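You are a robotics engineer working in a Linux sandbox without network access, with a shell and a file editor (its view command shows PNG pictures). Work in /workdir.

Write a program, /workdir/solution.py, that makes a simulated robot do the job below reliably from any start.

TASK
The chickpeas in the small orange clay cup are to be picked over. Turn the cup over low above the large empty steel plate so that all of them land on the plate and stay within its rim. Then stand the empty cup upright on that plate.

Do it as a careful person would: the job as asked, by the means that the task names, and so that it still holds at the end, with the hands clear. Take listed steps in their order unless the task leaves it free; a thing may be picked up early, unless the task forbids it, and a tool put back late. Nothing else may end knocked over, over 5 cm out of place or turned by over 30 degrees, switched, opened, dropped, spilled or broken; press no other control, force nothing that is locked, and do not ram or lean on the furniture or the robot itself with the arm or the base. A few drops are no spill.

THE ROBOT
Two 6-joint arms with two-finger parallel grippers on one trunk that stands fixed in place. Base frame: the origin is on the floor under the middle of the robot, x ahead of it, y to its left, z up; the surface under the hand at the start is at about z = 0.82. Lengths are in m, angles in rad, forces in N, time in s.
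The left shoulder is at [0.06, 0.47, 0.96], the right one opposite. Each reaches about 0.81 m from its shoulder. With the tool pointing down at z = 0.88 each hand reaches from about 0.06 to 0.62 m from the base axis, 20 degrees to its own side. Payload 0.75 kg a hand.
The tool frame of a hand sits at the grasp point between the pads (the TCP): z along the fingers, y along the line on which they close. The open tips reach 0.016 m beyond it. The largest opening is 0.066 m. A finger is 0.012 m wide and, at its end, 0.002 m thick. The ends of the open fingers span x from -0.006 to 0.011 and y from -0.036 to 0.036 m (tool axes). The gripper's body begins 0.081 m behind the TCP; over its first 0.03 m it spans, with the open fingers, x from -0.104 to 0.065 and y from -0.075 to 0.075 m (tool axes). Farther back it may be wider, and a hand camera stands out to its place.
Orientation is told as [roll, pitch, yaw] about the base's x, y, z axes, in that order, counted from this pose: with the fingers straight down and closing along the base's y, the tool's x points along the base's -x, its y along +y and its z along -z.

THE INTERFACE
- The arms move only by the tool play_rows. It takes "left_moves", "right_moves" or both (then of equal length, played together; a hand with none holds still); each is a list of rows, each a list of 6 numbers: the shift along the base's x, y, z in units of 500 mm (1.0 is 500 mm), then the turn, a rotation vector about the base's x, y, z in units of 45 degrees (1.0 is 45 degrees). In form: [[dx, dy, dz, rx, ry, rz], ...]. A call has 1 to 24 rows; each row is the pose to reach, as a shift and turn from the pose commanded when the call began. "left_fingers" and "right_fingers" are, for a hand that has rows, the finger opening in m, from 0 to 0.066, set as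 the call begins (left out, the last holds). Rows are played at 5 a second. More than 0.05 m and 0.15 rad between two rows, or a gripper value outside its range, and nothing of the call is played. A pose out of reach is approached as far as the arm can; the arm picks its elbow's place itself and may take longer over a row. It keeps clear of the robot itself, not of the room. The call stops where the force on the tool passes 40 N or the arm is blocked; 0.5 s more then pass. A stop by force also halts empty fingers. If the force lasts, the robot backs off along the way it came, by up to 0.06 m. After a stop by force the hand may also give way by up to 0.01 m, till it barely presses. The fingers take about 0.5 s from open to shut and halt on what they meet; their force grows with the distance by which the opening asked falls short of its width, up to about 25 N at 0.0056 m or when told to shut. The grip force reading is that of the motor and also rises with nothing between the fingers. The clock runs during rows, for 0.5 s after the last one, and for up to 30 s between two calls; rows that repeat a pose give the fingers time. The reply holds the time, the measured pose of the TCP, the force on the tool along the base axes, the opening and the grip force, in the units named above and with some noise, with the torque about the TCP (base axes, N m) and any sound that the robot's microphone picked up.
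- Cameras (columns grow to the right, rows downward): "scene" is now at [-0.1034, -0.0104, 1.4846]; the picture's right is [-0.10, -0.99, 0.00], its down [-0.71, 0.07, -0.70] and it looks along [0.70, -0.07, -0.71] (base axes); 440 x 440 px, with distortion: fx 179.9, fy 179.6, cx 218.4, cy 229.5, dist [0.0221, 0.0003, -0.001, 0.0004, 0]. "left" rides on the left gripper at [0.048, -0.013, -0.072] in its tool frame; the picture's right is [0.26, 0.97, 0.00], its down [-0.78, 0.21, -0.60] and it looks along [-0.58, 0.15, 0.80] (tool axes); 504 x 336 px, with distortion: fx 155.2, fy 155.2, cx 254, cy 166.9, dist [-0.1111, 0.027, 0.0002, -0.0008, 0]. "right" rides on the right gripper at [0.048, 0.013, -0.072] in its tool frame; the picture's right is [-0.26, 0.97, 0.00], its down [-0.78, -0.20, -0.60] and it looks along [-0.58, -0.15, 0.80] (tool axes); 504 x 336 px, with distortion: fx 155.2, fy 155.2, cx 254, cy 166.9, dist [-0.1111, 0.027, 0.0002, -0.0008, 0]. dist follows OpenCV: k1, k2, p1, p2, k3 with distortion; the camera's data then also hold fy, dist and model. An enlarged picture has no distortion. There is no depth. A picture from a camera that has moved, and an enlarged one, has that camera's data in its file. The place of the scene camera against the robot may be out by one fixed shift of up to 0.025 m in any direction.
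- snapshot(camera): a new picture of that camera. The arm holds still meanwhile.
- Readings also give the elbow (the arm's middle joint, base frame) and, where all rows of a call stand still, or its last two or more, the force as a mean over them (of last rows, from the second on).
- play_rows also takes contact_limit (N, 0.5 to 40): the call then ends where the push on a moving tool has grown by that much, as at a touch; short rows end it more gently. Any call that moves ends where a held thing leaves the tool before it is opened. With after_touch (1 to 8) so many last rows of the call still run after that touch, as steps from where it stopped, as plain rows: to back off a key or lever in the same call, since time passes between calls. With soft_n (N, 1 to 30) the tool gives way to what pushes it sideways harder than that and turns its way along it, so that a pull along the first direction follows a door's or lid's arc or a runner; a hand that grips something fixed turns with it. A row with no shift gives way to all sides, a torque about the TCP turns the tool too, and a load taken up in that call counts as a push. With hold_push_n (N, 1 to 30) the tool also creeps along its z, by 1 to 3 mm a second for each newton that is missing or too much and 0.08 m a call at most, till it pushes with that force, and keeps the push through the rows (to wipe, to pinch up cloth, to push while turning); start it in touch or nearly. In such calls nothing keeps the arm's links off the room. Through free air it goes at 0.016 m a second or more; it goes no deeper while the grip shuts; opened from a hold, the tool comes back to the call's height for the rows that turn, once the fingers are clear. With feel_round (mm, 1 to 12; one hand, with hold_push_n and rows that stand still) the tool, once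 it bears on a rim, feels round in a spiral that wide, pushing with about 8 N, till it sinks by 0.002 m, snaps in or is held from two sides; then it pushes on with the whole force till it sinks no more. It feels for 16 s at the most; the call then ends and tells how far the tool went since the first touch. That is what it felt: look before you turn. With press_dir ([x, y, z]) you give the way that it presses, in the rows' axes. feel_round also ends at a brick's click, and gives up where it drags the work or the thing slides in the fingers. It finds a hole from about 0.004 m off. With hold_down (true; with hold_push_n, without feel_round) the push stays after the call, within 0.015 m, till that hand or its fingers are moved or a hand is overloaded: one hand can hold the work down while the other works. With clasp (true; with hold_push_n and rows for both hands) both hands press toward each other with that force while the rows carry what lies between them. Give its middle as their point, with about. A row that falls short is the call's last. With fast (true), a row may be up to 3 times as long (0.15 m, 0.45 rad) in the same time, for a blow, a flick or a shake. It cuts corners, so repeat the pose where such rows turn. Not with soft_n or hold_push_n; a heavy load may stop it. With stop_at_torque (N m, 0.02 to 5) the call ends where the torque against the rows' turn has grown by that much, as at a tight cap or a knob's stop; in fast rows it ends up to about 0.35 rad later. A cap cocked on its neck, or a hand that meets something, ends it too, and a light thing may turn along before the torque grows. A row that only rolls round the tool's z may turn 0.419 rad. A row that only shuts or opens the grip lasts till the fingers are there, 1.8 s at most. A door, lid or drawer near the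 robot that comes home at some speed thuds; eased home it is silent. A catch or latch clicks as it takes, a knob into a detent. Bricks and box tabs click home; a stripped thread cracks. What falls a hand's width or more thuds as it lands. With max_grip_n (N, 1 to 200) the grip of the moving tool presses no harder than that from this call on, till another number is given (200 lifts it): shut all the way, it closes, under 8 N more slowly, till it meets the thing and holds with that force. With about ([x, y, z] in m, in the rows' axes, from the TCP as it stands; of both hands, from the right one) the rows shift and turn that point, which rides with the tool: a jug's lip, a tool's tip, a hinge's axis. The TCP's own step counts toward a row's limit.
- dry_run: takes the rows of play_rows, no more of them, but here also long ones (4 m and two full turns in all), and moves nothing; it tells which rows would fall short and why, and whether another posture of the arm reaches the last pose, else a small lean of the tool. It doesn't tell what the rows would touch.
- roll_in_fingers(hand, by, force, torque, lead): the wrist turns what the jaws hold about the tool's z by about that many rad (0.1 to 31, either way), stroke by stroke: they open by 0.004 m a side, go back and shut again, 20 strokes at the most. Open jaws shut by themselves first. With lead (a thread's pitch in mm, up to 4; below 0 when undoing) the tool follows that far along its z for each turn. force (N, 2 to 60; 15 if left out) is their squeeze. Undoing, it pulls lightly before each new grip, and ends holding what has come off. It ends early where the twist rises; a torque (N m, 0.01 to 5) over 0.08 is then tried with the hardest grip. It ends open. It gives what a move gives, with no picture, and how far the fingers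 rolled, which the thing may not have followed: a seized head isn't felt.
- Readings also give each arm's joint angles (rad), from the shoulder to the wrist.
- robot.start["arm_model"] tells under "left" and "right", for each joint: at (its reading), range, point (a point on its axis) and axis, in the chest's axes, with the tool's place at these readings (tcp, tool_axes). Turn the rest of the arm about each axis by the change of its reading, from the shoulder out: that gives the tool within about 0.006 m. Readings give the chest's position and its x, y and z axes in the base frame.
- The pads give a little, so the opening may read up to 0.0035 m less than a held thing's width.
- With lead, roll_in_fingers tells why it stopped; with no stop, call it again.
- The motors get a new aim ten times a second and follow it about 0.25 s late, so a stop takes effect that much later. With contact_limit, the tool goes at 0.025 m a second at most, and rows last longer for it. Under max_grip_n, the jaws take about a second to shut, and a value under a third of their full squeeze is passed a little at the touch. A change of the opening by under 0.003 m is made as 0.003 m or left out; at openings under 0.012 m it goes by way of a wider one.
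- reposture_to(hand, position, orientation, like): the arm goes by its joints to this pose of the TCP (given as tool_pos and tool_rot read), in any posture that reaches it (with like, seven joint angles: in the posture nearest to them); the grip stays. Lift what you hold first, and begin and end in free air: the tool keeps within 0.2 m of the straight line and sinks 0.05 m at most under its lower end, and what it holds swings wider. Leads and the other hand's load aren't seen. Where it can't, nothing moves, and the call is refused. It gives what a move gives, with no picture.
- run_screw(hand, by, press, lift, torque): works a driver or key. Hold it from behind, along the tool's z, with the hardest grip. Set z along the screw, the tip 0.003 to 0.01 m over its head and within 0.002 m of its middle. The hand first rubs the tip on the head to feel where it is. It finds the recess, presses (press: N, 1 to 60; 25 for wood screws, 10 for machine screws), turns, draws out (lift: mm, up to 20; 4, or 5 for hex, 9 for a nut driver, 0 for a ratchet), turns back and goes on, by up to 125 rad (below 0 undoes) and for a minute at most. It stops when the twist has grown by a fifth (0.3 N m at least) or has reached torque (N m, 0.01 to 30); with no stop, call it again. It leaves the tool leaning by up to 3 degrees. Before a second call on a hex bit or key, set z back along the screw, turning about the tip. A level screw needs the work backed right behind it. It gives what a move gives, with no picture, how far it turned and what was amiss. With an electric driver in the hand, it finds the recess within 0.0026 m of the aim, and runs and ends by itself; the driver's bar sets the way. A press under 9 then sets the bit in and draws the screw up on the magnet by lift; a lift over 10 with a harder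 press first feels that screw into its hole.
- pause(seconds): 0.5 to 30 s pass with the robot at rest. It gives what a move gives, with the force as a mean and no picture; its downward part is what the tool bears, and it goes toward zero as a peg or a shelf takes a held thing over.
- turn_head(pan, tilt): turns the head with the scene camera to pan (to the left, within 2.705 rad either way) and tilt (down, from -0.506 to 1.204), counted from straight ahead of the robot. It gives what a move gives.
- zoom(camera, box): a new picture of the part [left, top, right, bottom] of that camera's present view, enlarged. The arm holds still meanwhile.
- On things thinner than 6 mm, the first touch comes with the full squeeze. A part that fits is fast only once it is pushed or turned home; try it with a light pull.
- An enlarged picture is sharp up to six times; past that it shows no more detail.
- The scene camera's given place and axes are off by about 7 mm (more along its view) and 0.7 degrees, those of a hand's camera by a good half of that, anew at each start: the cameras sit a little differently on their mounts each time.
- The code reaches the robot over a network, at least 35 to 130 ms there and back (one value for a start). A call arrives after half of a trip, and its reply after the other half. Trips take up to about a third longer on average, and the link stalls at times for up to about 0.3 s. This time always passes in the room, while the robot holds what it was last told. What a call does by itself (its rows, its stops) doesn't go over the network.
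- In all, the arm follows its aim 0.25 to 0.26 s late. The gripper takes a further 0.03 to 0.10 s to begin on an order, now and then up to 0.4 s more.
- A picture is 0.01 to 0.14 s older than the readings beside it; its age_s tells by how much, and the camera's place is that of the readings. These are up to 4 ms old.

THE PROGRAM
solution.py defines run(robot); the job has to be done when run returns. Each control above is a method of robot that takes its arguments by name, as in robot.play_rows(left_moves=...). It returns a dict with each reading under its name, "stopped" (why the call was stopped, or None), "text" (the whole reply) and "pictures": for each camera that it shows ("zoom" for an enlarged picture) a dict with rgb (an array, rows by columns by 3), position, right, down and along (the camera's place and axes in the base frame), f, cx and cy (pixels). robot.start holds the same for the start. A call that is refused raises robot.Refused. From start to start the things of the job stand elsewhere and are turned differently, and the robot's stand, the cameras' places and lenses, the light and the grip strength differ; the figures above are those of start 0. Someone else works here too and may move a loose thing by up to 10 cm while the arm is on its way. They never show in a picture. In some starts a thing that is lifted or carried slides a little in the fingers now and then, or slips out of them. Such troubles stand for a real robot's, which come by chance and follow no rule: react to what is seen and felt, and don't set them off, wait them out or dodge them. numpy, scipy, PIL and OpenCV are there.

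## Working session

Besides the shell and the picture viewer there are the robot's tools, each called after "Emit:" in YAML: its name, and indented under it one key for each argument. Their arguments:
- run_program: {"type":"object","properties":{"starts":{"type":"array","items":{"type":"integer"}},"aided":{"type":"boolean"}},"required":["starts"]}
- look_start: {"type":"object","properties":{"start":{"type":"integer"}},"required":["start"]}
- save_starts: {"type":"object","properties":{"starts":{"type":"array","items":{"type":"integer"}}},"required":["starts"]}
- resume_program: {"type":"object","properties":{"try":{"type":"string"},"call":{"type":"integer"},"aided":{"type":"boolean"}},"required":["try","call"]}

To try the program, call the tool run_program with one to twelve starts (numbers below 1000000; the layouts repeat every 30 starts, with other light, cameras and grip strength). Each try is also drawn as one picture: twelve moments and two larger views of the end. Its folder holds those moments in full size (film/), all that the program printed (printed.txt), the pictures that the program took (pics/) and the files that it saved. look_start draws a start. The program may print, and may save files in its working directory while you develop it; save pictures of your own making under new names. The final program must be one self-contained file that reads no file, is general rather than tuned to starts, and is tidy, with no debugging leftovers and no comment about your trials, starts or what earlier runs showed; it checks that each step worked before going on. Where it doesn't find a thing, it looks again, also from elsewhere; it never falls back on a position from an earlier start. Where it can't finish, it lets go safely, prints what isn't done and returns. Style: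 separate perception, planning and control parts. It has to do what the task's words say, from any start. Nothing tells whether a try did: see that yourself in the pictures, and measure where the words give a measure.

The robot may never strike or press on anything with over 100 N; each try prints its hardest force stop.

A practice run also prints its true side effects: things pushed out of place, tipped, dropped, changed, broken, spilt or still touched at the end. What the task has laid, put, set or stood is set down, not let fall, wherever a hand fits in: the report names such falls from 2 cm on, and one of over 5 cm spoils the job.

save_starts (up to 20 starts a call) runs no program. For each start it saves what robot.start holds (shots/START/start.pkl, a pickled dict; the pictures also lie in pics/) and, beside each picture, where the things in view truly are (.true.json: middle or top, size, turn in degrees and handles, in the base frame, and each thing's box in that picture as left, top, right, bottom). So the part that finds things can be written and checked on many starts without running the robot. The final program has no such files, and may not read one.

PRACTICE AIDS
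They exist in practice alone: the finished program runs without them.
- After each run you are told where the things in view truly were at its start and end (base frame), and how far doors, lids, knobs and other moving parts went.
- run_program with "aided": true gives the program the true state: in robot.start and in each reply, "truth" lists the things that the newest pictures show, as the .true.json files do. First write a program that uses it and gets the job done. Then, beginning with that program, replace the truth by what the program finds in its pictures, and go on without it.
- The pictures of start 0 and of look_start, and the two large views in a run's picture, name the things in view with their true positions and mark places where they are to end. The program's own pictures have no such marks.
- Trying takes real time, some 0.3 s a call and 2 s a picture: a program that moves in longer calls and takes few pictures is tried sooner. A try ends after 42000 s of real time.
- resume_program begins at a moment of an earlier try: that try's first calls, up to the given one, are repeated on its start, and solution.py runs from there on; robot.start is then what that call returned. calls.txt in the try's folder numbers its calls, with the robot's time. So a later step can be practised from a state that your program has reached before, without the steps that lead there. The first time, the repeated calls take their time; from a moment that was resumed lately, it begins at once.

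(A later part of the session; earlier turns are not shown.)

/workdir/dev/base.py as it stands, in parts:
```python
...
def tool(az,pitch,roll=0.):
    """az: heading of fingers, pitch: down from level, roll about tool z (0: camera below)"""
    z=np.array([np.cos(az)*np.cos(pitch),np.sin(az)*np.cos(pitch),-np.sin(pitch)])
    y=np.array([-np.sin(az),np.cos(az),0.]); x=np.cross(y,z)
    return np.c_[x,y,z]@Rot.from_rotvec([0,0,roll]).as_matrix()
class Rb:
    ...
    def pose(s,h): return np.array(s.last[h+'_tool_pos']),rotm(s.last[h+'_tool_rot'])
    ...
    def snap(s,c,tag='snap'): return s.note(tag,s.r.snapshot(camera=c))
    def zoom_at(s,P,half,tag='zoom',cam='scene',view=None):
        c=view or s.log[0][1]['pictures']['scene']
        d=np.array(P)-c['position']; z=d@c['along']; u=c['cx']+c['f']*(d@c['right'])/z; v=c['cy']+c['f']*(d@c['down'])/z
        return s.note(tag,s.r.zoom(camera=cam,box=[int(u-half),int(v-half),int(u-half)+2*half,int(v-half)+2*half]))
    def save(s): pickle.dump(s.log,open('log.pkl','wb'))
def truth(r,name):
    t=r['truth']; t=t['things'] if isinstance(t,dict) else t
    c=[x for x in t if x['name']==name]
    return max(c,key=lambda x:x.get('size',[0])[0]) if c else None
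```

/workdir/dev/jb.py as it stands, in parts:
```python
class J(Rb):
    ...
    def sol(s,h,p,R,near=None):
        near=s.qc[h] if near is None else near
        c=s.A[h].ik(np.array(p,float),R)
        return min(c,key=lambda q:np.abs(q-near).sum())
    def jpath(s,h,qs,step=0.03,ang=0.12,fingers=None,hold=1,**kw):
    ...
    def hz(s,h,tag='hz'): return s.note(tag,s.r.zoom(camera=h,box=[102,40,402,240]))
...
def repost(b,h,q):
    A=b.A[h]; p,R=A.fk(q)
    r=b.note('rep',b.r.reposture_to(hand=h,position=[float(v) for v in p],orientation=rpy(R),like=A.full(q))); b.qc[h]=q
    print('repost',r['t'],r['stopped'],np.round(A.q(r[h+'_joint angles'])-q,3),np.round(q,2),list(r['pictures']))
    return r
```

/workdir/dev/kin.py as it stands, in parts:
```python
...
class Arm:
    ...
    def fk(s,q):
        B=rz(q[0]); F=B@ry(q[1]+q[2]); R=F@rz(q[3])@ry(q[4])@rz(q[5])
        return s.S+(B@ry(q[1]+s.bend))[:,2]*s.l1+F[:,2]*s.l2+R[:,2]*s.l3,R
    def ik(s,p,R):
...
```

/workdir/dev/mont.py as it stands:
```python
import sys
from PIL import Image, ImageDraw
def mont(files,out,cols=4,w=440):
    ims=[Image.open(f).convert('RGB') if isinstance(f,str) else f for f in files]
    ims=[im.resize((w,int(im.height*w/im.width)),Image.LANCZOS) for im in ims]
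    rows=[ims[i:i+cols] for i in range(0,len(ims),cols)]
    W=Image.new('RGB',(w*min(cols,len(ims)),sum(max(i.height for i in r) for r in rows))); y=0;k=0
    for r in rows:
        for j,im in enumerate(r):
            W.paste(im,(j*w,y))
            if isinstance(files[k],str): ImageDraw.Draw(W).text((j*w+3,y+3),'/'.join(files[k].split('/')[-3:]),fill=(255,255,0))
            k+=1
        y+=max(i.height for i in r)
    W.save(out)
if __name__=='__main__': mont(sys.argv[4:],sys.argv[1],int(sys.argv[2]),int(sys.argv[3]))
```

Emit:
run_program:
  starts: [4]
  aided: true

```text
start 4: the program ran to its end; ended at 56 s after 49 calls; force stops 0; side effects: none; picture: runs/004_start4/film.png
truly, at the start (base frame, m): clay cup middle [0.416, -0.165, 0.855], turned 160.0 degrees; thali plate middle [0.414, 0.073, 0.833], turned 77.0 degrees; hand mill crank middle [0.64, 0.216, 0.898], turned to -0.0 degrees (shut 0.0, open 360.0)
truly, at the end (base frame, m): clay cup middle [0.416, -0.165, 0.855], turned 160.0 degrees; thali plate middle [0.414, 0.073, 0.833], turned 77.0 degrees; puri press lid middle [0.551, -0.39, 0.857], turned to -0.0 degrees (shut 0.0, open 105.0); utensil drawer middle [0.493, -0.25, 0.679], slid to 0.0 (shut 0.0, open 0.336); churn pot middle [0.7, -0.05, 0.906], turned 180.0 degrees; churn paddle middle [0.7, -0.05, 0.889], turned to -0.0 degrees (shut 0.0, open 360.0); churn crank middle [0.73, -0.104, 1.022], turned to -0.0 degrees (shut 0.0, open 360.0); churn head middle [0.752, -0.05, 1.066], slid to -0.0 (shut 0.0, open 0.14); hand mill crank middle [0.64, 0.216, 0.898], turned to -0.0 degrees (shut 0.0, open 360.0)
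truly, parts that move: hand mill crank turns from 0 (shut) to 360 (open) degrees: -0 at the start, -0 to -0 on the way, -0 at the end; puri press lid turns from 0 (shut) to 105 (open) degrees: -0 at the start, -0 to -0 on the way, -0 at the end; utensil drawer slides from 0 (shut) to 336 (open) mm: 0 at the start, 0 to 0 on the way, 0 at the end; churn paddle turns from 0 (shut) to 360 (open) degrees: -0 at the start, -0 to -0 on the way, -0 at the end; churn crank turns from 0 (shut) to 360 (open) degrees: -0 at the start, -0 to -0 on the way, -0 at the end; churn head slides from 0 (shut) to 140 (open) mm: -0 at the start, -0 to -0 on the way, -0 at the end
 [0.4153, -0.1647, 0.969]
right_tool_rot: [-0.044, -0.914, 0.239]
right_wrist_force: [6.4, 12.7, -2.6]
right_moment: [-0.15, 0.0, -0.38]
right_finger_gap: 0.0659
right_grasp_force: 0.1
right_joint angles: [0.944, 0.098, 0.0, 2.044, -1.213, 0.621, 1.63]
right_elbow: [0.1121, -0.3981, 1.2527]
chest position: [0.0001, -0.0001, 0.9599]
chest axes: [[1.0, 0.0, 0.0], [0.0, 1.0, 0.0], [0.0, 0.0, 1.0]]
head pan, tilt: [-0.157, 0.77]
7 [ 3 34 -1  5  6  2] [5.0, 5.3, -3.0]
14 [10 34  1  9  7  9] [-1.5, -4.6, -5.7]
21 [17 34 10 31 16 29] [-2.5, -6.9, -4.5]
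28 [24 34 15 31 21 25] [-4.0, -8.8, -1.1]
35 [31 37 26 45 32 44] [-4.9, -11.4, -0.3]
42 [38 43 27 45 35 37] [-6.4, -11.0, -1.0]
49 [45 51 38 52 46 49] [-5.2, -9.5, 0.7]
56 [52 58 41 54 47 48] [-6.3, -11.9, -0.7]
49 [50 58 41 59 47 58] [-5.5, -5.1, -1.4]
42 [42 58 41 45 39 44] [4.1, 5.8, 1.8]
35 [40 58 38 44 39 43] [4.7, 7.4, -0.7]
28 [29 58 33 42 30 41] [7.7, 9.0, -2.6]
21 [24 57 24 31 25 30] [7.5, 14.1, -2.4]
14 [17 48 17 31 21 30] [8.1, 13.6, -3.5]
7 [10 41  5  5 11  2] [7.0, 13.1, -3.5]
0 [ 3 34  1  5  7  4] [6.7, 13.5, -2.4]
-7 [-4 27 -4  4  2  4] [6.9, 13.2, -1.7]
-14 [-12  20 -14  -7 -12 -10] [7.5, 13.1, -1.8]
-21 [-18  15 -18  -7 -15  -8] [7.3, 11.6, -4.1]
-28 [-26   6 -27 -26 -22 -27] [8.3, 12.5, -3.3]
-35 [-30   1 -32 -26 -26 -31] [7.6, 12.3, -3.1]
-42 [-39  -4 -37 -31 -33 -34] [8.0, 12.5, -3.2]
-49 [-47 -17 -48 -37 -45 -45] [7.0, 13.4, -2.3]
-56 [-56 -24 -53 -37 -52 -41] [7.7, 12.4, -3.4]
-49 [-53 -24 -55 -40 -52 -48] [5.9, 4.6, -2.0]
-42 [-47 -24 -53 -38 -52 -41] [-0.5, -3.7, -4.1]
-35 [-40 -25 -49 -37 -43 -41] [-3.0, -7.6, -3.0]
-28 [-32 -25 -41 -21 -31 -29] [-6.2, -10.3, -0.9]
-21 [-26 -20 -35 -12 -29 -15] [-6.1, -11.0, -0.5]
-14 [-19 -13 -28 -12 -24 -17] [-5.4, -10.8, 0.5]
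-7 [-11  -4 -21  -3 -12  -8] [-5.6, -11.6, -1.9]
0 [ -4   3 -14  -5  -7 -10] [-5.7, -8.6, 0.6]
0 [ -4   3 -13  -3  -5  -8] [-4.9, -8.0, -0.6]
0 [ -2   4 -11  -3  -5  -8] [-4.3, -8.3, -0.1]
0 [ -2   4 -11  -3  -3  -8] [-3.7, -7.3, 1.1]
28 [24 31 13 26 21 20] [-5.3, -11.8, -0.3]
0 [ 1 31 -1  2  2  6] [6.5, 11.2, -1.6]
-28 [-25   8 -25 -16 -24 -20] [7.2, 12.7, -3.8]
0 [ -4   8 -14  -5  -5  -8] [-4.2, -9.4, -1.7]
28 [26 29 13 28 21 20] [-6.4, -11.8, -0.7]
0 [ 5 31 -2  5  4  6] [6.7, 11.8, -1.4]
42 [40 46 31 44 40 41] [-5.6, -11.7, -0.7]
0 [ 3 36 -1  7  4  6] [6.7, 13.5, -2.6]
14 [ 8 36 -1  7  4  4] [1.2, -0.9, -4.5]
0 [ 1 32 -1  9  4  6] [7.0, 10.3, -4.7]
14 [12 32 -1 14  9 15] [-0.2, -3.5, -4.6]
0 [ 0 32 -2  5 -1  4] [6.4, 13.2, -3.4]
```

```bash
cd /workdir; cat $(ls -d runs/* | tail -1)/printed.txt
```

```text
repost 1.9 None [-0.002  0.02  -0.004  0.002  0.006 -0.004] [-0.11 -0.55  1.9   0.03  1.52 -0.1 ] []
repost 4.0 None [ 0.003  0.036 -0.001  0.007  0.007 -0.006] [ 0.94  0.06  2.04 -1.22  0.61  1.64] []
02]
left_finger_gap: 0.0659
left_grasp_force: 0.0
left_joint angles: [0.106, -0.529, 0.0, 1.899, -0.028, 1.527, 0.106]
left_elbow: [-0.0391, 0.4809, 1.2489]
right_tool_pos: [0.4153, -0.1647, 0.969]
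right_tool_rot: [-0.044, -0.914, 0.239]
right_wrist_force: [6.4, 12.7, -2.6]
right_moment: [-0.15, 0.0, -0.38]
right_finger_gap: 0.0659
right_grasp_force: 0.1
right_joint angles: [0.944, 0.098, 0.0, 2.044, -1.213, 0.621, 1.63]
right_elbow: [0.1121, -0.3981, 1.2527]
chest position: [0.0001, -0.0001, 0.9599]
chest axes: [[1.0, 0.0, 0.0], [0.0, 1.0, 0.0], [0.0, 0.0, 1.0]]
head pan, tilt: [-0.157, 0.77]
7 [ 3 34 -1  5  6  2] [5.0, 5.3, -3.0]
14 [10 34  1  9  7  9] [-1.5, -4.6, -5.7]
21 [17 34 10 31 16 29] [-2.5, -6.9, -4.5]
28 [24 34 15 31 21 25] [-4.0, -8.8, -1.1]
35 [31 37 26 45 32 44] [-4.9, -11.4, -0.3]
42 [38 43 27 45 35 37] [-6.4, -11.0, -1.0]
49 [45 51 38 52 46 49] [-5.2, -9.5, 0.7]
56 [52 58 41 54 47 48] [-6.3, -11.9, -0.7]
49 [50 58 41 59 47 58] [-5.5, -5.1, -1.4]
42 [42 58 41 45 39 44] [4.1, 5.8, 1.8]
35 [40 58 38 44 39 43] [4.7, 7.4, -0.7]
28 [29 58 33 42 30 41] [7.7, 9.0, -2.6]
21 [24 57 24 31 25 30] [7.5, 14.1, -2.4]
14 [17 48 17 31 21 30] [8.1, 13.6, -3.5]
7 [10 41  5  5 11  2] [7.0, 13.1, -3.5]
0 [ 3 34  1  5  7  4] [6.7, 13.5, -2.4]
-7 [-4 27 -4  4  2  4] [6.9, 13.2, -1.7]
-14 [-12  20 -14  -7 -12 -10] [7.5, 13.1, -1.8]
-21 [-18  15 -18  -7 -15  -8] [7.3, 11.6, -4.1]
-28 [-26   6 -27 -26 -22 -27] [8.3, 12.5, -3.3]
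-35 [-30   1 -32 -26 -26 -31] [7.6, 12.3, -3.1]
-42 [-39  -4 -37 -31 -33 -34] [8.0, 12.5, -3.2]
-49 [-47 -17 -48 -37 -45 -45] [7.0, 13.4, -2.3]
-56 [-56 -24 -53 -37 -52 -41] [7.7, 12.4, -3.4]
-49 [-53 -24 -55 -40 -52 -48] [5.9, 4.6, -2.0]
-42 [-47 -24 -53 -38 -52 -41] [-0.5, -3.7, -4.1]
-35 [-40 -25 -49 -37 -43 -41] [-3.0, -7.6, -3.0]
-28 [-32 -25 -41 -21 -31 -29] [-6.2, -10.3, -0.9]
-21 [-26 -20 -35 -12 -29 -15] [-6.1, -11.0, -0.5]
-14 [-19 -13 -28 -12 -24 -17] [-5.4, -10.8, 0.5]
-7 [-11  -4 -21  -3 -12  -8] [-5.6, -11.6, -1.9]
0 [ -4   3 -14  -5  -7 -10] [-5.7, -8.6, 0.6]
0 [ -4   3 -13  -3  -5  -8] [-4.9, -8.0, -0.6]
0 [ -2   4 -11  -3  -5  -8] [-4.3, -8.3, -0.1]
0 [ -2   4 -11  -3  -3  -8] [-3.7, -7.3, 1.1]
28 [24 31 13 26 21 20] [-5.3, -11.8, -0.3]
0 [ 1 31 -1  2  2  6] [6.5, 11.2, -1.6]
-28 [-25   8 -25 -16 -24 -20] [7.2, 12.7, -3.8]
0 [ -4   8 -14  -5  -5  -8] [-4.2, -9.4, -1.7]
28 [26 29 13 28 21 20] [-6.4, -11.8, -0.7]
0 [ 5 31 -2  5  4  6] [6.7, 11.8, -1.4]
42 [40 46 31 44 40 41] [-5.6, -11.7, -0.7]
0 [ 3 36 -1  7  4  6] [6.7, 13.5, -2.6]
14 [ 8 36 -1  7  4  4] [1.2, -0.9, -4.5]
0 [ 1 32 -1  9  4  6] [7.0, 10.3, -4.7]
14 [12 32 -1 14  9 15] [-0.2, -3.5, -4.6]
0 [ 0 32 -2  5 -1  4] [6.4, 13.2, -3.4]
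```

```bash
cd /workdir; cat >> dev/jb.py <<'E'
BAND=np.array([.003,.012,.006,.008,.005,.006])
class K(J):
    """joint-space moves with sag and friction compensation"""
    def __init__(s,robot):
        super().__init__(robot); s.sag={h:np.array([0,.018,.007,0,0,0.]) for h in s.A}; s.dir={h:np.zeros(6) for h in s.A}
    def meas(s,h): return s.A[h].q(s.last[h+'_joint angles'])
    def go(s,h,poses,step=.03,ang=.12,settle=0,**kw):
        A=s.A[h]; q=s.meas(h); p,R=A.fk(q); qs=[]; anchor=q.copy(); d=s.dir[h].copy(); q00=q.copy()
        for p1,R1 in poses:
            p1=np.array(p1,float); rv=Rot.from_matrix(R1@R.T).as_rotvec()
            n=max(1,int(np.ceil(max(np.linalg.norm(p1-p)/step,np.linalg.norm(rv)/ang))))
            for i in range(1,n+1):
                q=s.sol(h,p+(p1-p)*i/n,Rot.from_rotvec(rv*i/n).as_matrix()@R,q)
                mv=np.abs(q-anchor)>.002; d=np.where(mv,np.sign(q-anchor),d); anchor=np.where(mv,q,anchor)
                qs.append(q-s.sag[h]+BAND*d)
            p,R=p1,R1
        r=s.jpath(h,qs,step=.045,ang=.145,**kw); m=s.meas(h); s.dir[h]=d
        s.sag[h]=np.where(np.abs(m-q00)>.004,m-s.qc[h]+BAND*d,s.sag[h])
        e=s.pose(h)[0]-p; print('   target err',np.round(e*1000,1),'sag',np.round(s.sag[h]*1000))
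        if settle and np.linalg.norm(e)>.002: return s.go(h,poses[-1:],settle=settle-1)
        return r
E
cat > dev/e2.py <<'E'
def run(robot):
    b=K(robot); h='right'
    cup=np.array(truth(robot.start,'clay cup')['centre']); pl=np.array(truth(robot.start,'thali plate')['centre'])
    repost(b,'left',b.sol('left',[0.3,0.45,1.12],tool(0,1.3)))
    az=np.arctan2(cup[1]+.47,cup[0]-.06)-.5; th=np.radians(36); Q=tool(az,th); f=np.array([np.cos(az),np.sin(az),0])
    repost(b,h,b.sol(h,cup-f*0.07+[0,0,0.17],Q)); b.hz(h)
    b.go(h,[(cup-f*0.07+[0,0,0.07],Q)]); b.snap(h); b.hz(h)
    b.go(h,[(cup-f*0.06+[0,0,0.01],Q)],step=.015); b.snap(h); b.hz(h)
    b.go(h,[(cup-f*0.04+[0,0,0.003],Q)],step=.01,settle=2); b.hz(h)
    b.go(h,[(cup+f*0.002,Q)],step=.01); b.hz(h); b.zoom_at(cup,30)
    print(truth(b.last,'clay cup'))
    b.jpath(h,[b.qc[h]],fingers=0.,hold=4); b.hz(h); b.zoom_at(cup,30)
    print(truth(b.last,'clay cup'))
    b.go(h,[(cup+[0,0,.05],Q)],step=.01); b.hz(h); print(truth(b.last,'clay cup'))
    az=np.arctan2(pl[1]+.47,pl[0]-.06)-.45; f=np.array([np.cos(az),np.sin(az),0]); l=np.array([-f[1],f[0],0])
    P=pl*[1,1,0]-l*.03
    b.go(h,[(P+[0,0,.905],tool(az,th))],step=.02); b.hz(h); print(truth(b.last,'clay cup')); b.zoom_at(pl+[0,0,.03],40)
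    for ro,ph,z in[(45,36,.90),(90,34,.895),(120,32,.895),(140,32,.895),(160,32,.90),(180,32,.905),(180,20,.925),(180,5,.955)]:
        b.go(h,[(P+[0,0,z],tool(az,np.radians(ph),-np.radians(ro)))],ang=.08,hold=3); r=b.zoom_at(pl+[0,0,.03],40); print(truth(r,'clay cup'))
    b.hz(h)
    b.go(h,[(P+[0,0,.96],tool(az,.5,-np.radians(172))),(P+[0,0,.96],tool(az,th,-np.radians(90))),(P+[0,0,.96],tool(az,th))]); b.hz(h); b.snap(h)
    b.go(h,[(cup+[0,0,.1],Q)]); b.zoom_at(pl,36); b.snap(h); print(truth(b.last,'clay cup'))
    b.save()
E
cat dev/base.py dev/kin.py dev/jb.py dev/e2.py > solution.py
```

```text
(no output)
```

Emit:
run_program:
  starts: [4]
  aided: true

```text
start 4: the program ran to its end; ended at 51 s after 46 calls; force stops 0; side effects: clay cup is still touched; picture: runs/005_start4/film.png
truly, at the start (base frame, m): clay cup middle [0.416, -0.165, 0.855], turned 160.0 degrees; thali plate middle [0.414, 0.073, 0.833], turned 77.0 degrees; hand mill crank middle [0.64, 0.216, 0.898], turned to -0.0 degrees (shut 0.0, open 360.0)
truly, at the end (base frame, m): clay cup middle [0.415, -0.157, 0.964], turned 161.0 degrees; thali plate middle [0.414, 0.073, 0.833], turned 77.0 degrees; puri press lid middle [0.551, -0.39, 0.857], turned to -0.0 degrees (shut 0.0, open 105.0); utensil drawer middle [0.493, -0.25, 0.679], slid to 0.0 (shut 0.0, open 0.336); churn pot middle [0.7, -0.05, 0.906], turned 180.0 degrees; churn paddle middle [0.7, -0.05, 0.889], turned to -0.0 degrees (shut 0.0, open 360.0); churn crank middle [0.73, -0.104, 1.022], turned to -0.0 degrees (shut 0.0, open 360.0); churn head middle [0.752, -0.05, 1.066], slid to -0.0 (shut 0.0, open 0.14); hand mill crank middle [0.64, 0.216, 0.898], turned to -0.0 degrees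 (shut 0.0, open 360.0)
truly, parts that move: hand mill crank turns from 0 (shut) to 360 (open) degrees: -0 at the start, -0 to -0 on the way, -0 at the end; puri press lid turns from 0 (shut) to 105 (open) degrees: -0 at the start, -0 to -0 on the way, -0 at the end; utensil drawer slides from 0 (shut) to 336 (open) mm: 0 at the start, 0 to 0 on the way, 0 at the end; churn crank turns from 0 (shut) to 360 (open) degrees: -0 at the start, -0 to -0 on the way, -0 at the end; churn paddle turns from 0 (shut) to 360 (open) degrees: -0 at the start, -0 to -0 on the way, -0 at the end; churn head slides from 0 (shut) to 140 (open) mm: -0 at the start, -0 to -0 on the way, -0 at the end; masala drawer slides from 0 (shut) to 336 (open) mm: 0 at the start, 0 to 0 on the way, 0 at the end
001 0.004 0.003 0.001] F [-0.4, 2.6, 3.1] gap 0.0532 32.8
   target err [-1.   1.8 -0.1] sag [ 4. 21.  8. -4. -2. -5.]
{'name': 'clay cup', 'centre': [0.408, 0.063, 0.882], 'size': [0.068, 0.068, 0.07], 'yaw': -91.0, 'tilt': 100, 'foot_top_z': [0.832, 0.932]}
31 right [0.4289 0.045  0.8923] err [ -2.5  -2.4 -28.6] [-2.2  1.4  0.1] q [ 1.09  0.66  1.47 -1.39  0.47 -1.09] dq [ 0.002  0.042  0.003  0.001 -0.001  0.001] F [2.3, 2.6, -7.1] gap 0.0532 33.1
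   target err [-0.6 -2.3 -7.7] sag [ 4. 21.  8.  9.  4. -5.]
{'name': 'clay cup', 'centre': [0.409, 0.055, 0.877], 'size': [0.068, 0.068, 0.07], 'yaw': -86.0, 'tilt': 106, 'foot_top_z': [0.821, 0.933]}
33 right [0.4278 0.048  0.8941] err [ -3.5  -4.8 -37.5] [-3.   2.  -0.2] q [ 1.09  0.66  1.47 -1.38  0.46 -1.47] dq [0.    0.051 0.013 0.005 0.002 0.002] F [0.0, 3.0, -8.9] gap 0.0532 32.9
   target err [ -1.7   0.7 -10.9] sag [ 4. 21.  7. 13. -3. -4.]
{'name': 'clay cup', 'centre': [0.41, 0.053, 0.878], 'size': [0.068, 0.068, 0.07], 'yaw': -81.0, 'tilt': 109, 'foot_top_z': [0.822, 0.934]}
35 right [0.4318 0.0462 0.9144] err [  0.7  -2.2 -34.4] [-2.9  1.8  0. ] q [ 1.1   0.65  1.56 -1.93  0.56 -0.95] dq [-0.004  0.052 -0.001  0.007 -0.009 -0.008] F [9.4, 16.3, -8.4] gap 0.0532 32.6
   target err [  2.3  -1.1 -10.6] sag [-1. 40.  5. -1. -4. -2.]
{'name': 'clay cup', 'centre': [0.417, 0.05, 0.894], 'size': [0.068, 0.068, 0.07], 'yaw': -94.0, 'tilt': 120, 'foot_top_z': [0.835, 0.952]}
37 right [0.4295 0.0473 0.9588] err [  2.   -1.1 -15.2] [-1.5  1.  -0.1] q [ 1.12  0.64  1.61 -2.28  0.8  -0.63] dq [-0.005  0.022 -0.     0.005 -0.008 -0.006] F [1.4, 2.4, 1.6] gap 0.0532 32.5
   target err [-0.  -0.   3.8] sag [-2. 34.  6. -3. -3. -0.]
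{'name': 'clay cup', 'centre': [0.42, 0.052, 0.936], 'size': [0.068, 0.068, 0.07], 'yaw': -104.0, 'tilt': 135, 'foot_top_z': [0.878, 0.994]}
41 right [0.428  0.0483 0.9609] err [ -2.2  -1.2 -17. ] [-1.7  0.9  0.1] q [ 1.08  0.56  1.36 -0.91  0.54  1.19] dq [ 0.001  0.019  0.009  0.009  0.001 -0.01 ] F [-4.0, -9.3, -1.1] gap 0.053 32.7
   target err [-1.5  1.   0.9] sag [-2. 31.  3. 17. -4. -4.]
44 right [ 0.4147 -0.1645  0.9587] err [ -2.9   2.6 -17.2] [-1.6  1.4  0.5] q [ 0.95  0.11  2.09 -1.38  0.6   1.82] dq [ 0.008  0.036  0.003  0.003 -0.    -0.002] F [8.4, 12.3, -5.1] gap 0.053 32.7
   target err [-1.3  0.5  3.7] sag [ 5. 24.  9. -5.  5.  4.]
{'name': 'clay cup', 'centre': [0.415, -0.157, 0.964], 'size': [0.068, 0.068, 0.07], 'yaw': 161.0, 'tilt': 2, 'foot_top_z': [0.927, 1.0]}
```

```bash
cd /workdir; d=$(ls -d runs/* | tail -1); sed "s/'name': 'clay cup', //; s/'size.*'yaw/'yaw/" $d/printed.txt | head -42| cut -c1-210;  python3 dev/mont.py pics/a.png 5 350 $(ls $d/pics/*.png | grep -v 000_ | sed -n '5,29p')
```

```text
repost 1.9 None [-0.006  0.02  -0.002 -0.004  0.006 -0.001] [-0.11 -0.55  1.9   0.03  1.52 -0.1 ] []
repost 3.9 None [-0.004  0.03  -0.003  0.014  0.006 -0.008] [ 1.1  -0.15  2.14 -1.09  0.79  1.57] []
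4 right [ 0.3476 -0.1777  0.9278] err [ 0.8 -0.9 -0.2] [-0.1 -0.  -0.3] q [ 1.1   0.05  2.3  -1.49  0.68  2.1 ] dq [-0.003  0.001 -0.001  0.002  0.002 -0.002] F [-0.4, 1.9, 6.7] gap 0.0659 0.0
   target err [0.1 1.8 2.8] sag [ 0. 13.  5. -6. -3.  4.]
7 right [ 0.3578 -0.1785  0.8643] err [-1.3  0.6 -2.1] [0.1 0.3 0.4] q [ 1.08  0.26  2.33 -1.78  0.68  2.44] dq [-0.     0.005  0.004 -0.009 -0.008  0.008] F [-0.2, 1.9, 6.5] gap 0.0659 0.1
   target err [ 0.5 -1.1 -0.7] sag [ -3.  17.  10. -17.  -3.  14.]
10 right [ 0.3773 -0.1726  0.8595] err [-2.3 -4.1 -4. ] [-0.5  0.6 -0.1] q [ 1.03  0.3   2.26 -1.8   0.65  2.43] dq [-0.001 -0.     0.009  0.009 -0.003 -0.005] F [-7.0, -8.3, 5.5] gap 0.0659 0.0
   target err [0.4 0.7 1.5] sag [-4. 12.  3.  1. -8.  1.]
12 right [ 0.4172 -0.1648  0.8544] err [-3.1 -3.5 -4.1] [-0.2  0.4 -0.2] q [ 0.94  0.38  2.16 -1.87  0.6   2.4 ] dq [ 0.001  0.002  0.015 -0.007  0.001  0.015] F [-7.3, -8.0, 5.8] gap 0.0659 0.1
   target err [-0.8 -0.2 -0.6] sag [ -2.  14.   9. -15.  -4.   9.]
{'centre': [0.416, -0.165, 0.855], 'yaw': 160.0, 'tilt': 0, 'foot_top_z': [0.82, 0.89]}
15 right [ 0.4182 -0.1641  0.8542] err [-2.1 -2.8 -4.3] [-0.4  0.3 -0.2] q [ 0.94  0.38  2.15 -1.86  0.6   2.38] dq [0.001 0.006 0.008 0.004 0.001 0.001] F [-4.6, -6.5, 6.0] gap 0.0532 33.2
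{'centre': [0.417, -0.16, 0.855], 'yaw': 160.0, 'tilt': 1, 'foot_top_z': [0.82, 0.891]}
18 right [ 0.4136 -0.166   0.8977] err [ -3.4  -6.6 -22.4] [-2.4  1.9 -0.2] q [ 0.94  0.25  2.14 -1.59  0.57  2.1 ] dq [-0.003  0.038  0.017 -0.002 -0.002  0.003] F [0.3, 0.9, -11.1] gap 0.0532 32.9
   target err [-2.4 -1.  -7.3] sag [ 0. 26. 11.  6. -7. -3.]
{'centre': [0.413, -0.16, 0.901], 'yaw': 160.0, 'tilt': 1, 'foot_top_z': [0.865, 0.937]}
20 right [0.4289 0.0469 0.9097] err [ -1.7  -5.2 -10.8] [-1.   0.5 -0.4] q [ 1.08  0.63  1.43 -1.16  0.48  1.45] dq [-0.     0.006  0.022 -0.015  0.003  0.019] F [-7.2, -15.3, 1.6] gap 0.0532 33.0
   target err [-0.6 -0.4  4.7] sag [ 3. 18. 16. -7. -2. 13.]
{'centre': [0.427, 0.058, 0.918], 'yaw': 180.0, 'tilt': 2, 'foot_top_z': [0.881, 0.955]}
23 right [0.4324 0.0479 0.9019] err [ -2.9  -3.  -11.2] [-1.   0.8 -0.2] q [ 1.08  0.65  1.42 -1.16  0.47  0.65] dq [ 0.002  0.01   0.012  0.005  0.002 -0.002] F [-8.5, -14.4, 2.8] gap 0.0532 33.1
   target err [2.9 0.6 1.9] sag [-1. 22.  6. -3. -3. -8.]
{'centre': [0.424, 0.067, 0.908], 'yaw': -148.0, 'tilt': 36, 'foot_top_z': [0.853, 0.962]}
25 right [0.4267 0.0485 0.8945] err [-0.7 -1.5 -6.9] [-0.6  0.2 -0.1] q [ 1.09  0.66  1.46 -1.32  0.46  0.04] dq [ 0.001  0.009  0.004 -0.008  0.004  0.007] F [0.7, 3.5, 3.3] gap 0.0532 33.3
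   target err [-2.8  1.2 -0.5] sag [  4.  21.  10. -16.  -1.   1.]
{'centre': [0.41, 0.069, 0.892], 'yaw': -115.0, 'tilt': 70, 'foot_top_z': [0.845, 0.939]}
27 right [0.4296 0.0469 0.8951] err [-1.6 -0.4 -6.9] [-0.5  0.6 -0.1] q [ 1.09  0.66  1.47 -1.41  0.47 -0.38] dq [ 0.002  0.009  0.002  0.011  0.    -0.005] F [0.3, 2.0, 3.8] gap 0.0532 33.6
   target err [ 0.1 -0.4  0.1] sag [  4.  21.   8.   3.   5. -11.]
{'centre': [0.41, 0.064, 0.886], 'yaw': -100.0, 'tilt': 90, 'foot_top_z': [0.847, 0.925]}
29 right [0.4285 0.0491 0.8949] err [-1.1 -0.9 -7.2] [-0.5  0.5 -0.2] q [ 1.09  0.66  1.47 -1.44  0.45 -0.71] dq [0.002 0.009 0.001 0.004 0.003 0.001] F [-0.4, 2.6, 3.1] gap 0.0532 32.8
   target err [-1.   1.8 -0.1] sag [ 4. 21.  8. -4. -2. -5.]
{'centre': [0.408, 0.063, 0.882], 'yaw': -91.0, 'tilt': 100, 'foot_top_z': [0.832, 0.932]}
31 right [0.4289 0.045  0.8923] err [ -2.5  -2.4 -28.6] [-2.2  1.4  0.1] q [ 1.09  0.66  1.47 -1.39  0.47 -1.09] dq [ 0.002  0.042  0.003  0.001 -0.001  0.001] F [2.3, 2.6, -7.1] gap 0.0532 33.1
   target err [-0.6 -2.3 -7.7] sag [ 4. 21.  8.  9.  4. -5.]
{'centre': [0.409, 0.055, 0.877], 'yaw': -86.0, 'tilt': 106, 'foot_top_z': [0.821, 0.933]}
33 right [0.4278 0.048  0.8941] err [ -3.5  -4.8 -37.5] [-3.   2.  -0.2] q [ 1.09  0.66  1.47 -1.38  0.46 -1.47] dq [0.    0.051 0.013 0.005 0.002 0.002] F [0.0, 3.0, -8.9] gap 0.0532 32.9
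   target err [ -1.7   0.7 -10.9] sag [ 4. 21.  7. 13. -3. -4.]
{'centre': [0.41, 0.053, 0.878], 'yaw': -81.0, 'tilt': 109, 'foot_top_z': [0.822, 0.934]}
35 right [0.4318 0.0462 0.9144] err [  0.7  -2.2 -34.4] [-2.9  1.8  0. ] q [ 1.1   0.65  1.56 -1.93  0.56 -0.95] dq [-0.004  0.052 -0.001  0.007 -0.009 -0.008] F [9.4, 16.3, -8.4] gap 0.0532 32.6
   target err [  2.3  -1.1 -10.6] sag [-1. 40.  5. -1. -4. -2.]
{'centre': [0.417, 0.05, 0.894], 'yaw': -94.0, 'tilt': 120, 'foot_top_z': [0.835, 0.952]}
37 right [0.4295 0.0473 0.9588] err [  2.   -1.1 -15.2] [-1.5  1.  -0.1] q [ 1.12  0.64  1.61 -2.28  0.8  -0.63] dq [-0.005  0.022 -0.     0.005 -0.008 -0.006] F [1.4, 2.4, 1.6] gap 0.0532 32.5
   target err [-0.  -0.   3.8] sag [-2. 34.  6. -3. -3. -0.]
```

View /workdir/pics/a.png

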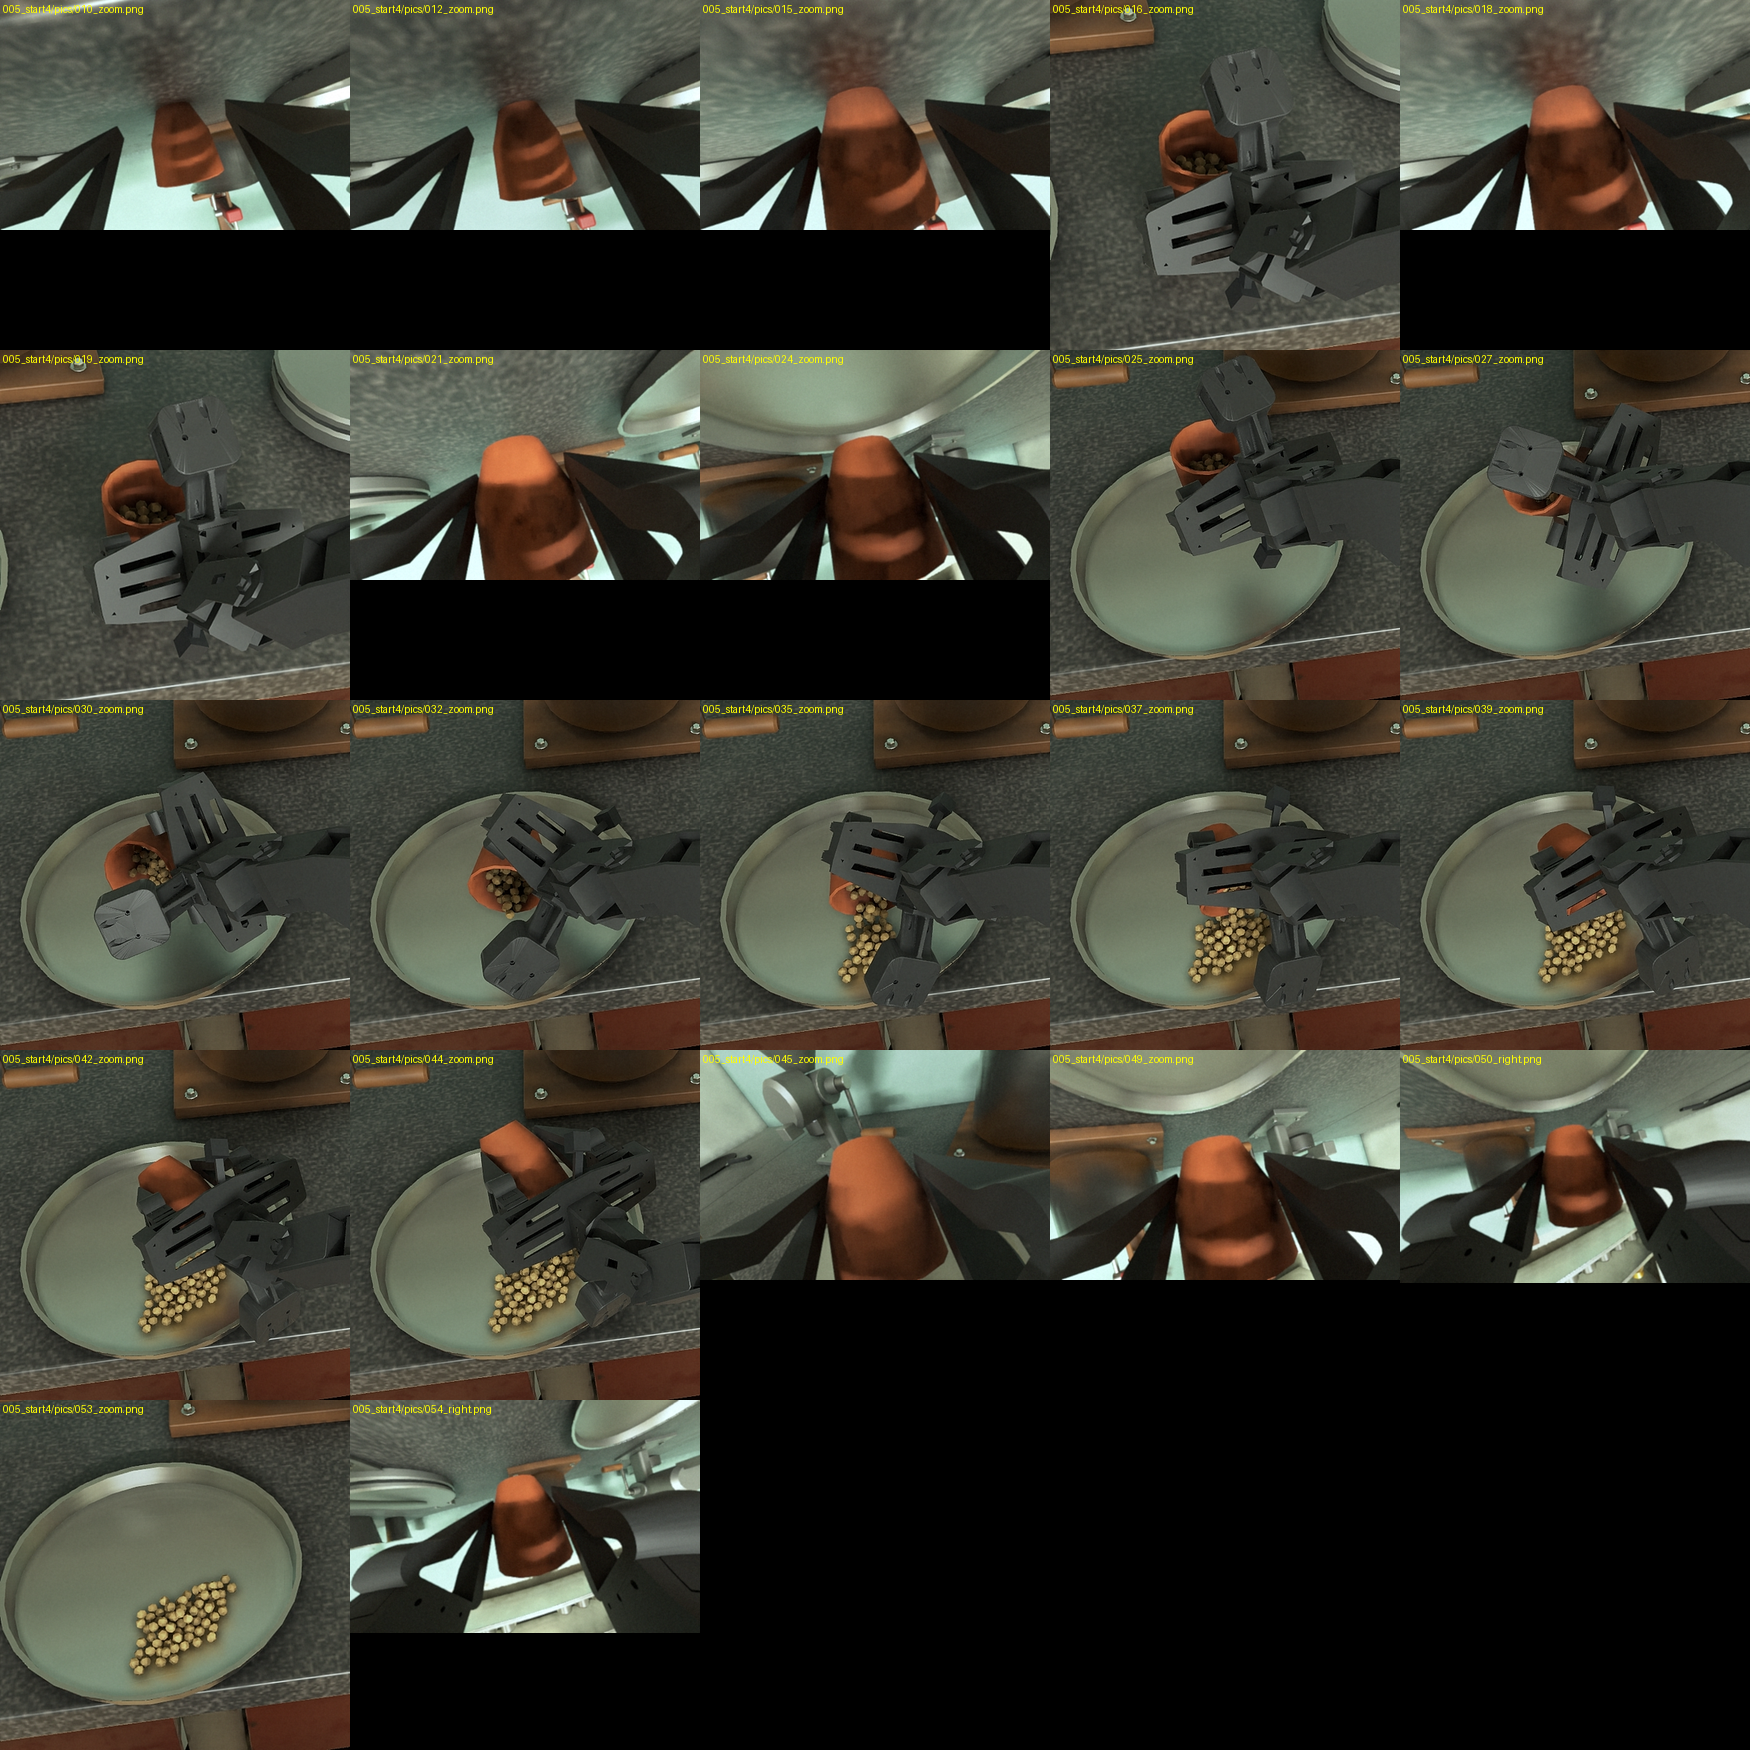

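```bash
cd /workdir; cat > dev/e4.py <<'E'
def run(robot):
    b=K(robot); h='right'; A=b.A[h]
    cup=np.array(truth(robot.start,'clay cup')['centre']); pl=np.array(truth(robot.start,'thali plate')['centre'])
    repost(b,'left',b.sol('left',[0.3,0.5,1.15],tool(0,1.3)))
    az=np.arctan2(cup[1]+.47,cup[0]-.06)-.5; th=np.radians(36); Q=tool(az,th); f=np.array([np.cos(az),np.sin(az),0])
    repost(b,h,b.sol(h,cup-f*0.07+[0,0,0.17],Q)); b.snap(h)
    b.go(h,[(cup-f*0.07+[0,0,0.07],Q)]); b.snap(h); b.hz(h)
    b.go(h,[(cup-f*0.06+[0,0,0.015],Q)],step=.015); b.snap(h); b.hz(h)
    b.go(h,[(cup-f*0.04+[0,0,0.006],Q)],step=.01,settle=2); b.hz(h)
    b.go(h,[(cup+f*0.002+[0,0,.004],Q)],step=.01); b.hz(h)
    b.jpath(h,[b.qc[h]],fingers=0.,hold=4); b.hz(h)
    b.go(h,[(cup+[0,0,.15],Q)],step=.02); b.snap(h); b.hz(h)
    rng=np.random.default_rng(1); D=[]
    for sg in(-1,1):
      for i in range(26):
        while True:
            p=np.array([rng.uniform(.3,.5),rng.uniform(-.2,.15),rng.uniform(.98,1.05)])
            R=tool(np.arctan2(p[1]+.47,p[0]-.06)+sg*rng.uniform(.35,.8),rng.uniform(.3,.9),rng.uniform(-.7,.7))
            c=[q for q in A.ik(p,R) if q[4]>.3 and abs(q[5])<2.9 and abs(q[3])<2.6]
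            if c: break
        try:
            if sg==1 and i==0:
                b.go(h,[([.36,-.1,1.03],tool(.4,.9))]); b.go(h,[([.36,-.1,1.03],tool(.9,1.2))]); b.go(h,[([.36,-.1,1.03],tool(1.4,.9))])
            r=b.go(h,[(p,R)],step=.04)
        except Exception as e: print(e); break
        t=truth(r,'clay cup'); D.append((b.meas(h),b.dir[h].copy(),t))
    b.hz(h)
    pickle.dump(D,open('D.pkl','wb')); b.save()
E
cat dev/base.py dev/kin.py dev/jb.py dev/e4.py > solution.py
```

```text
(no output)
```

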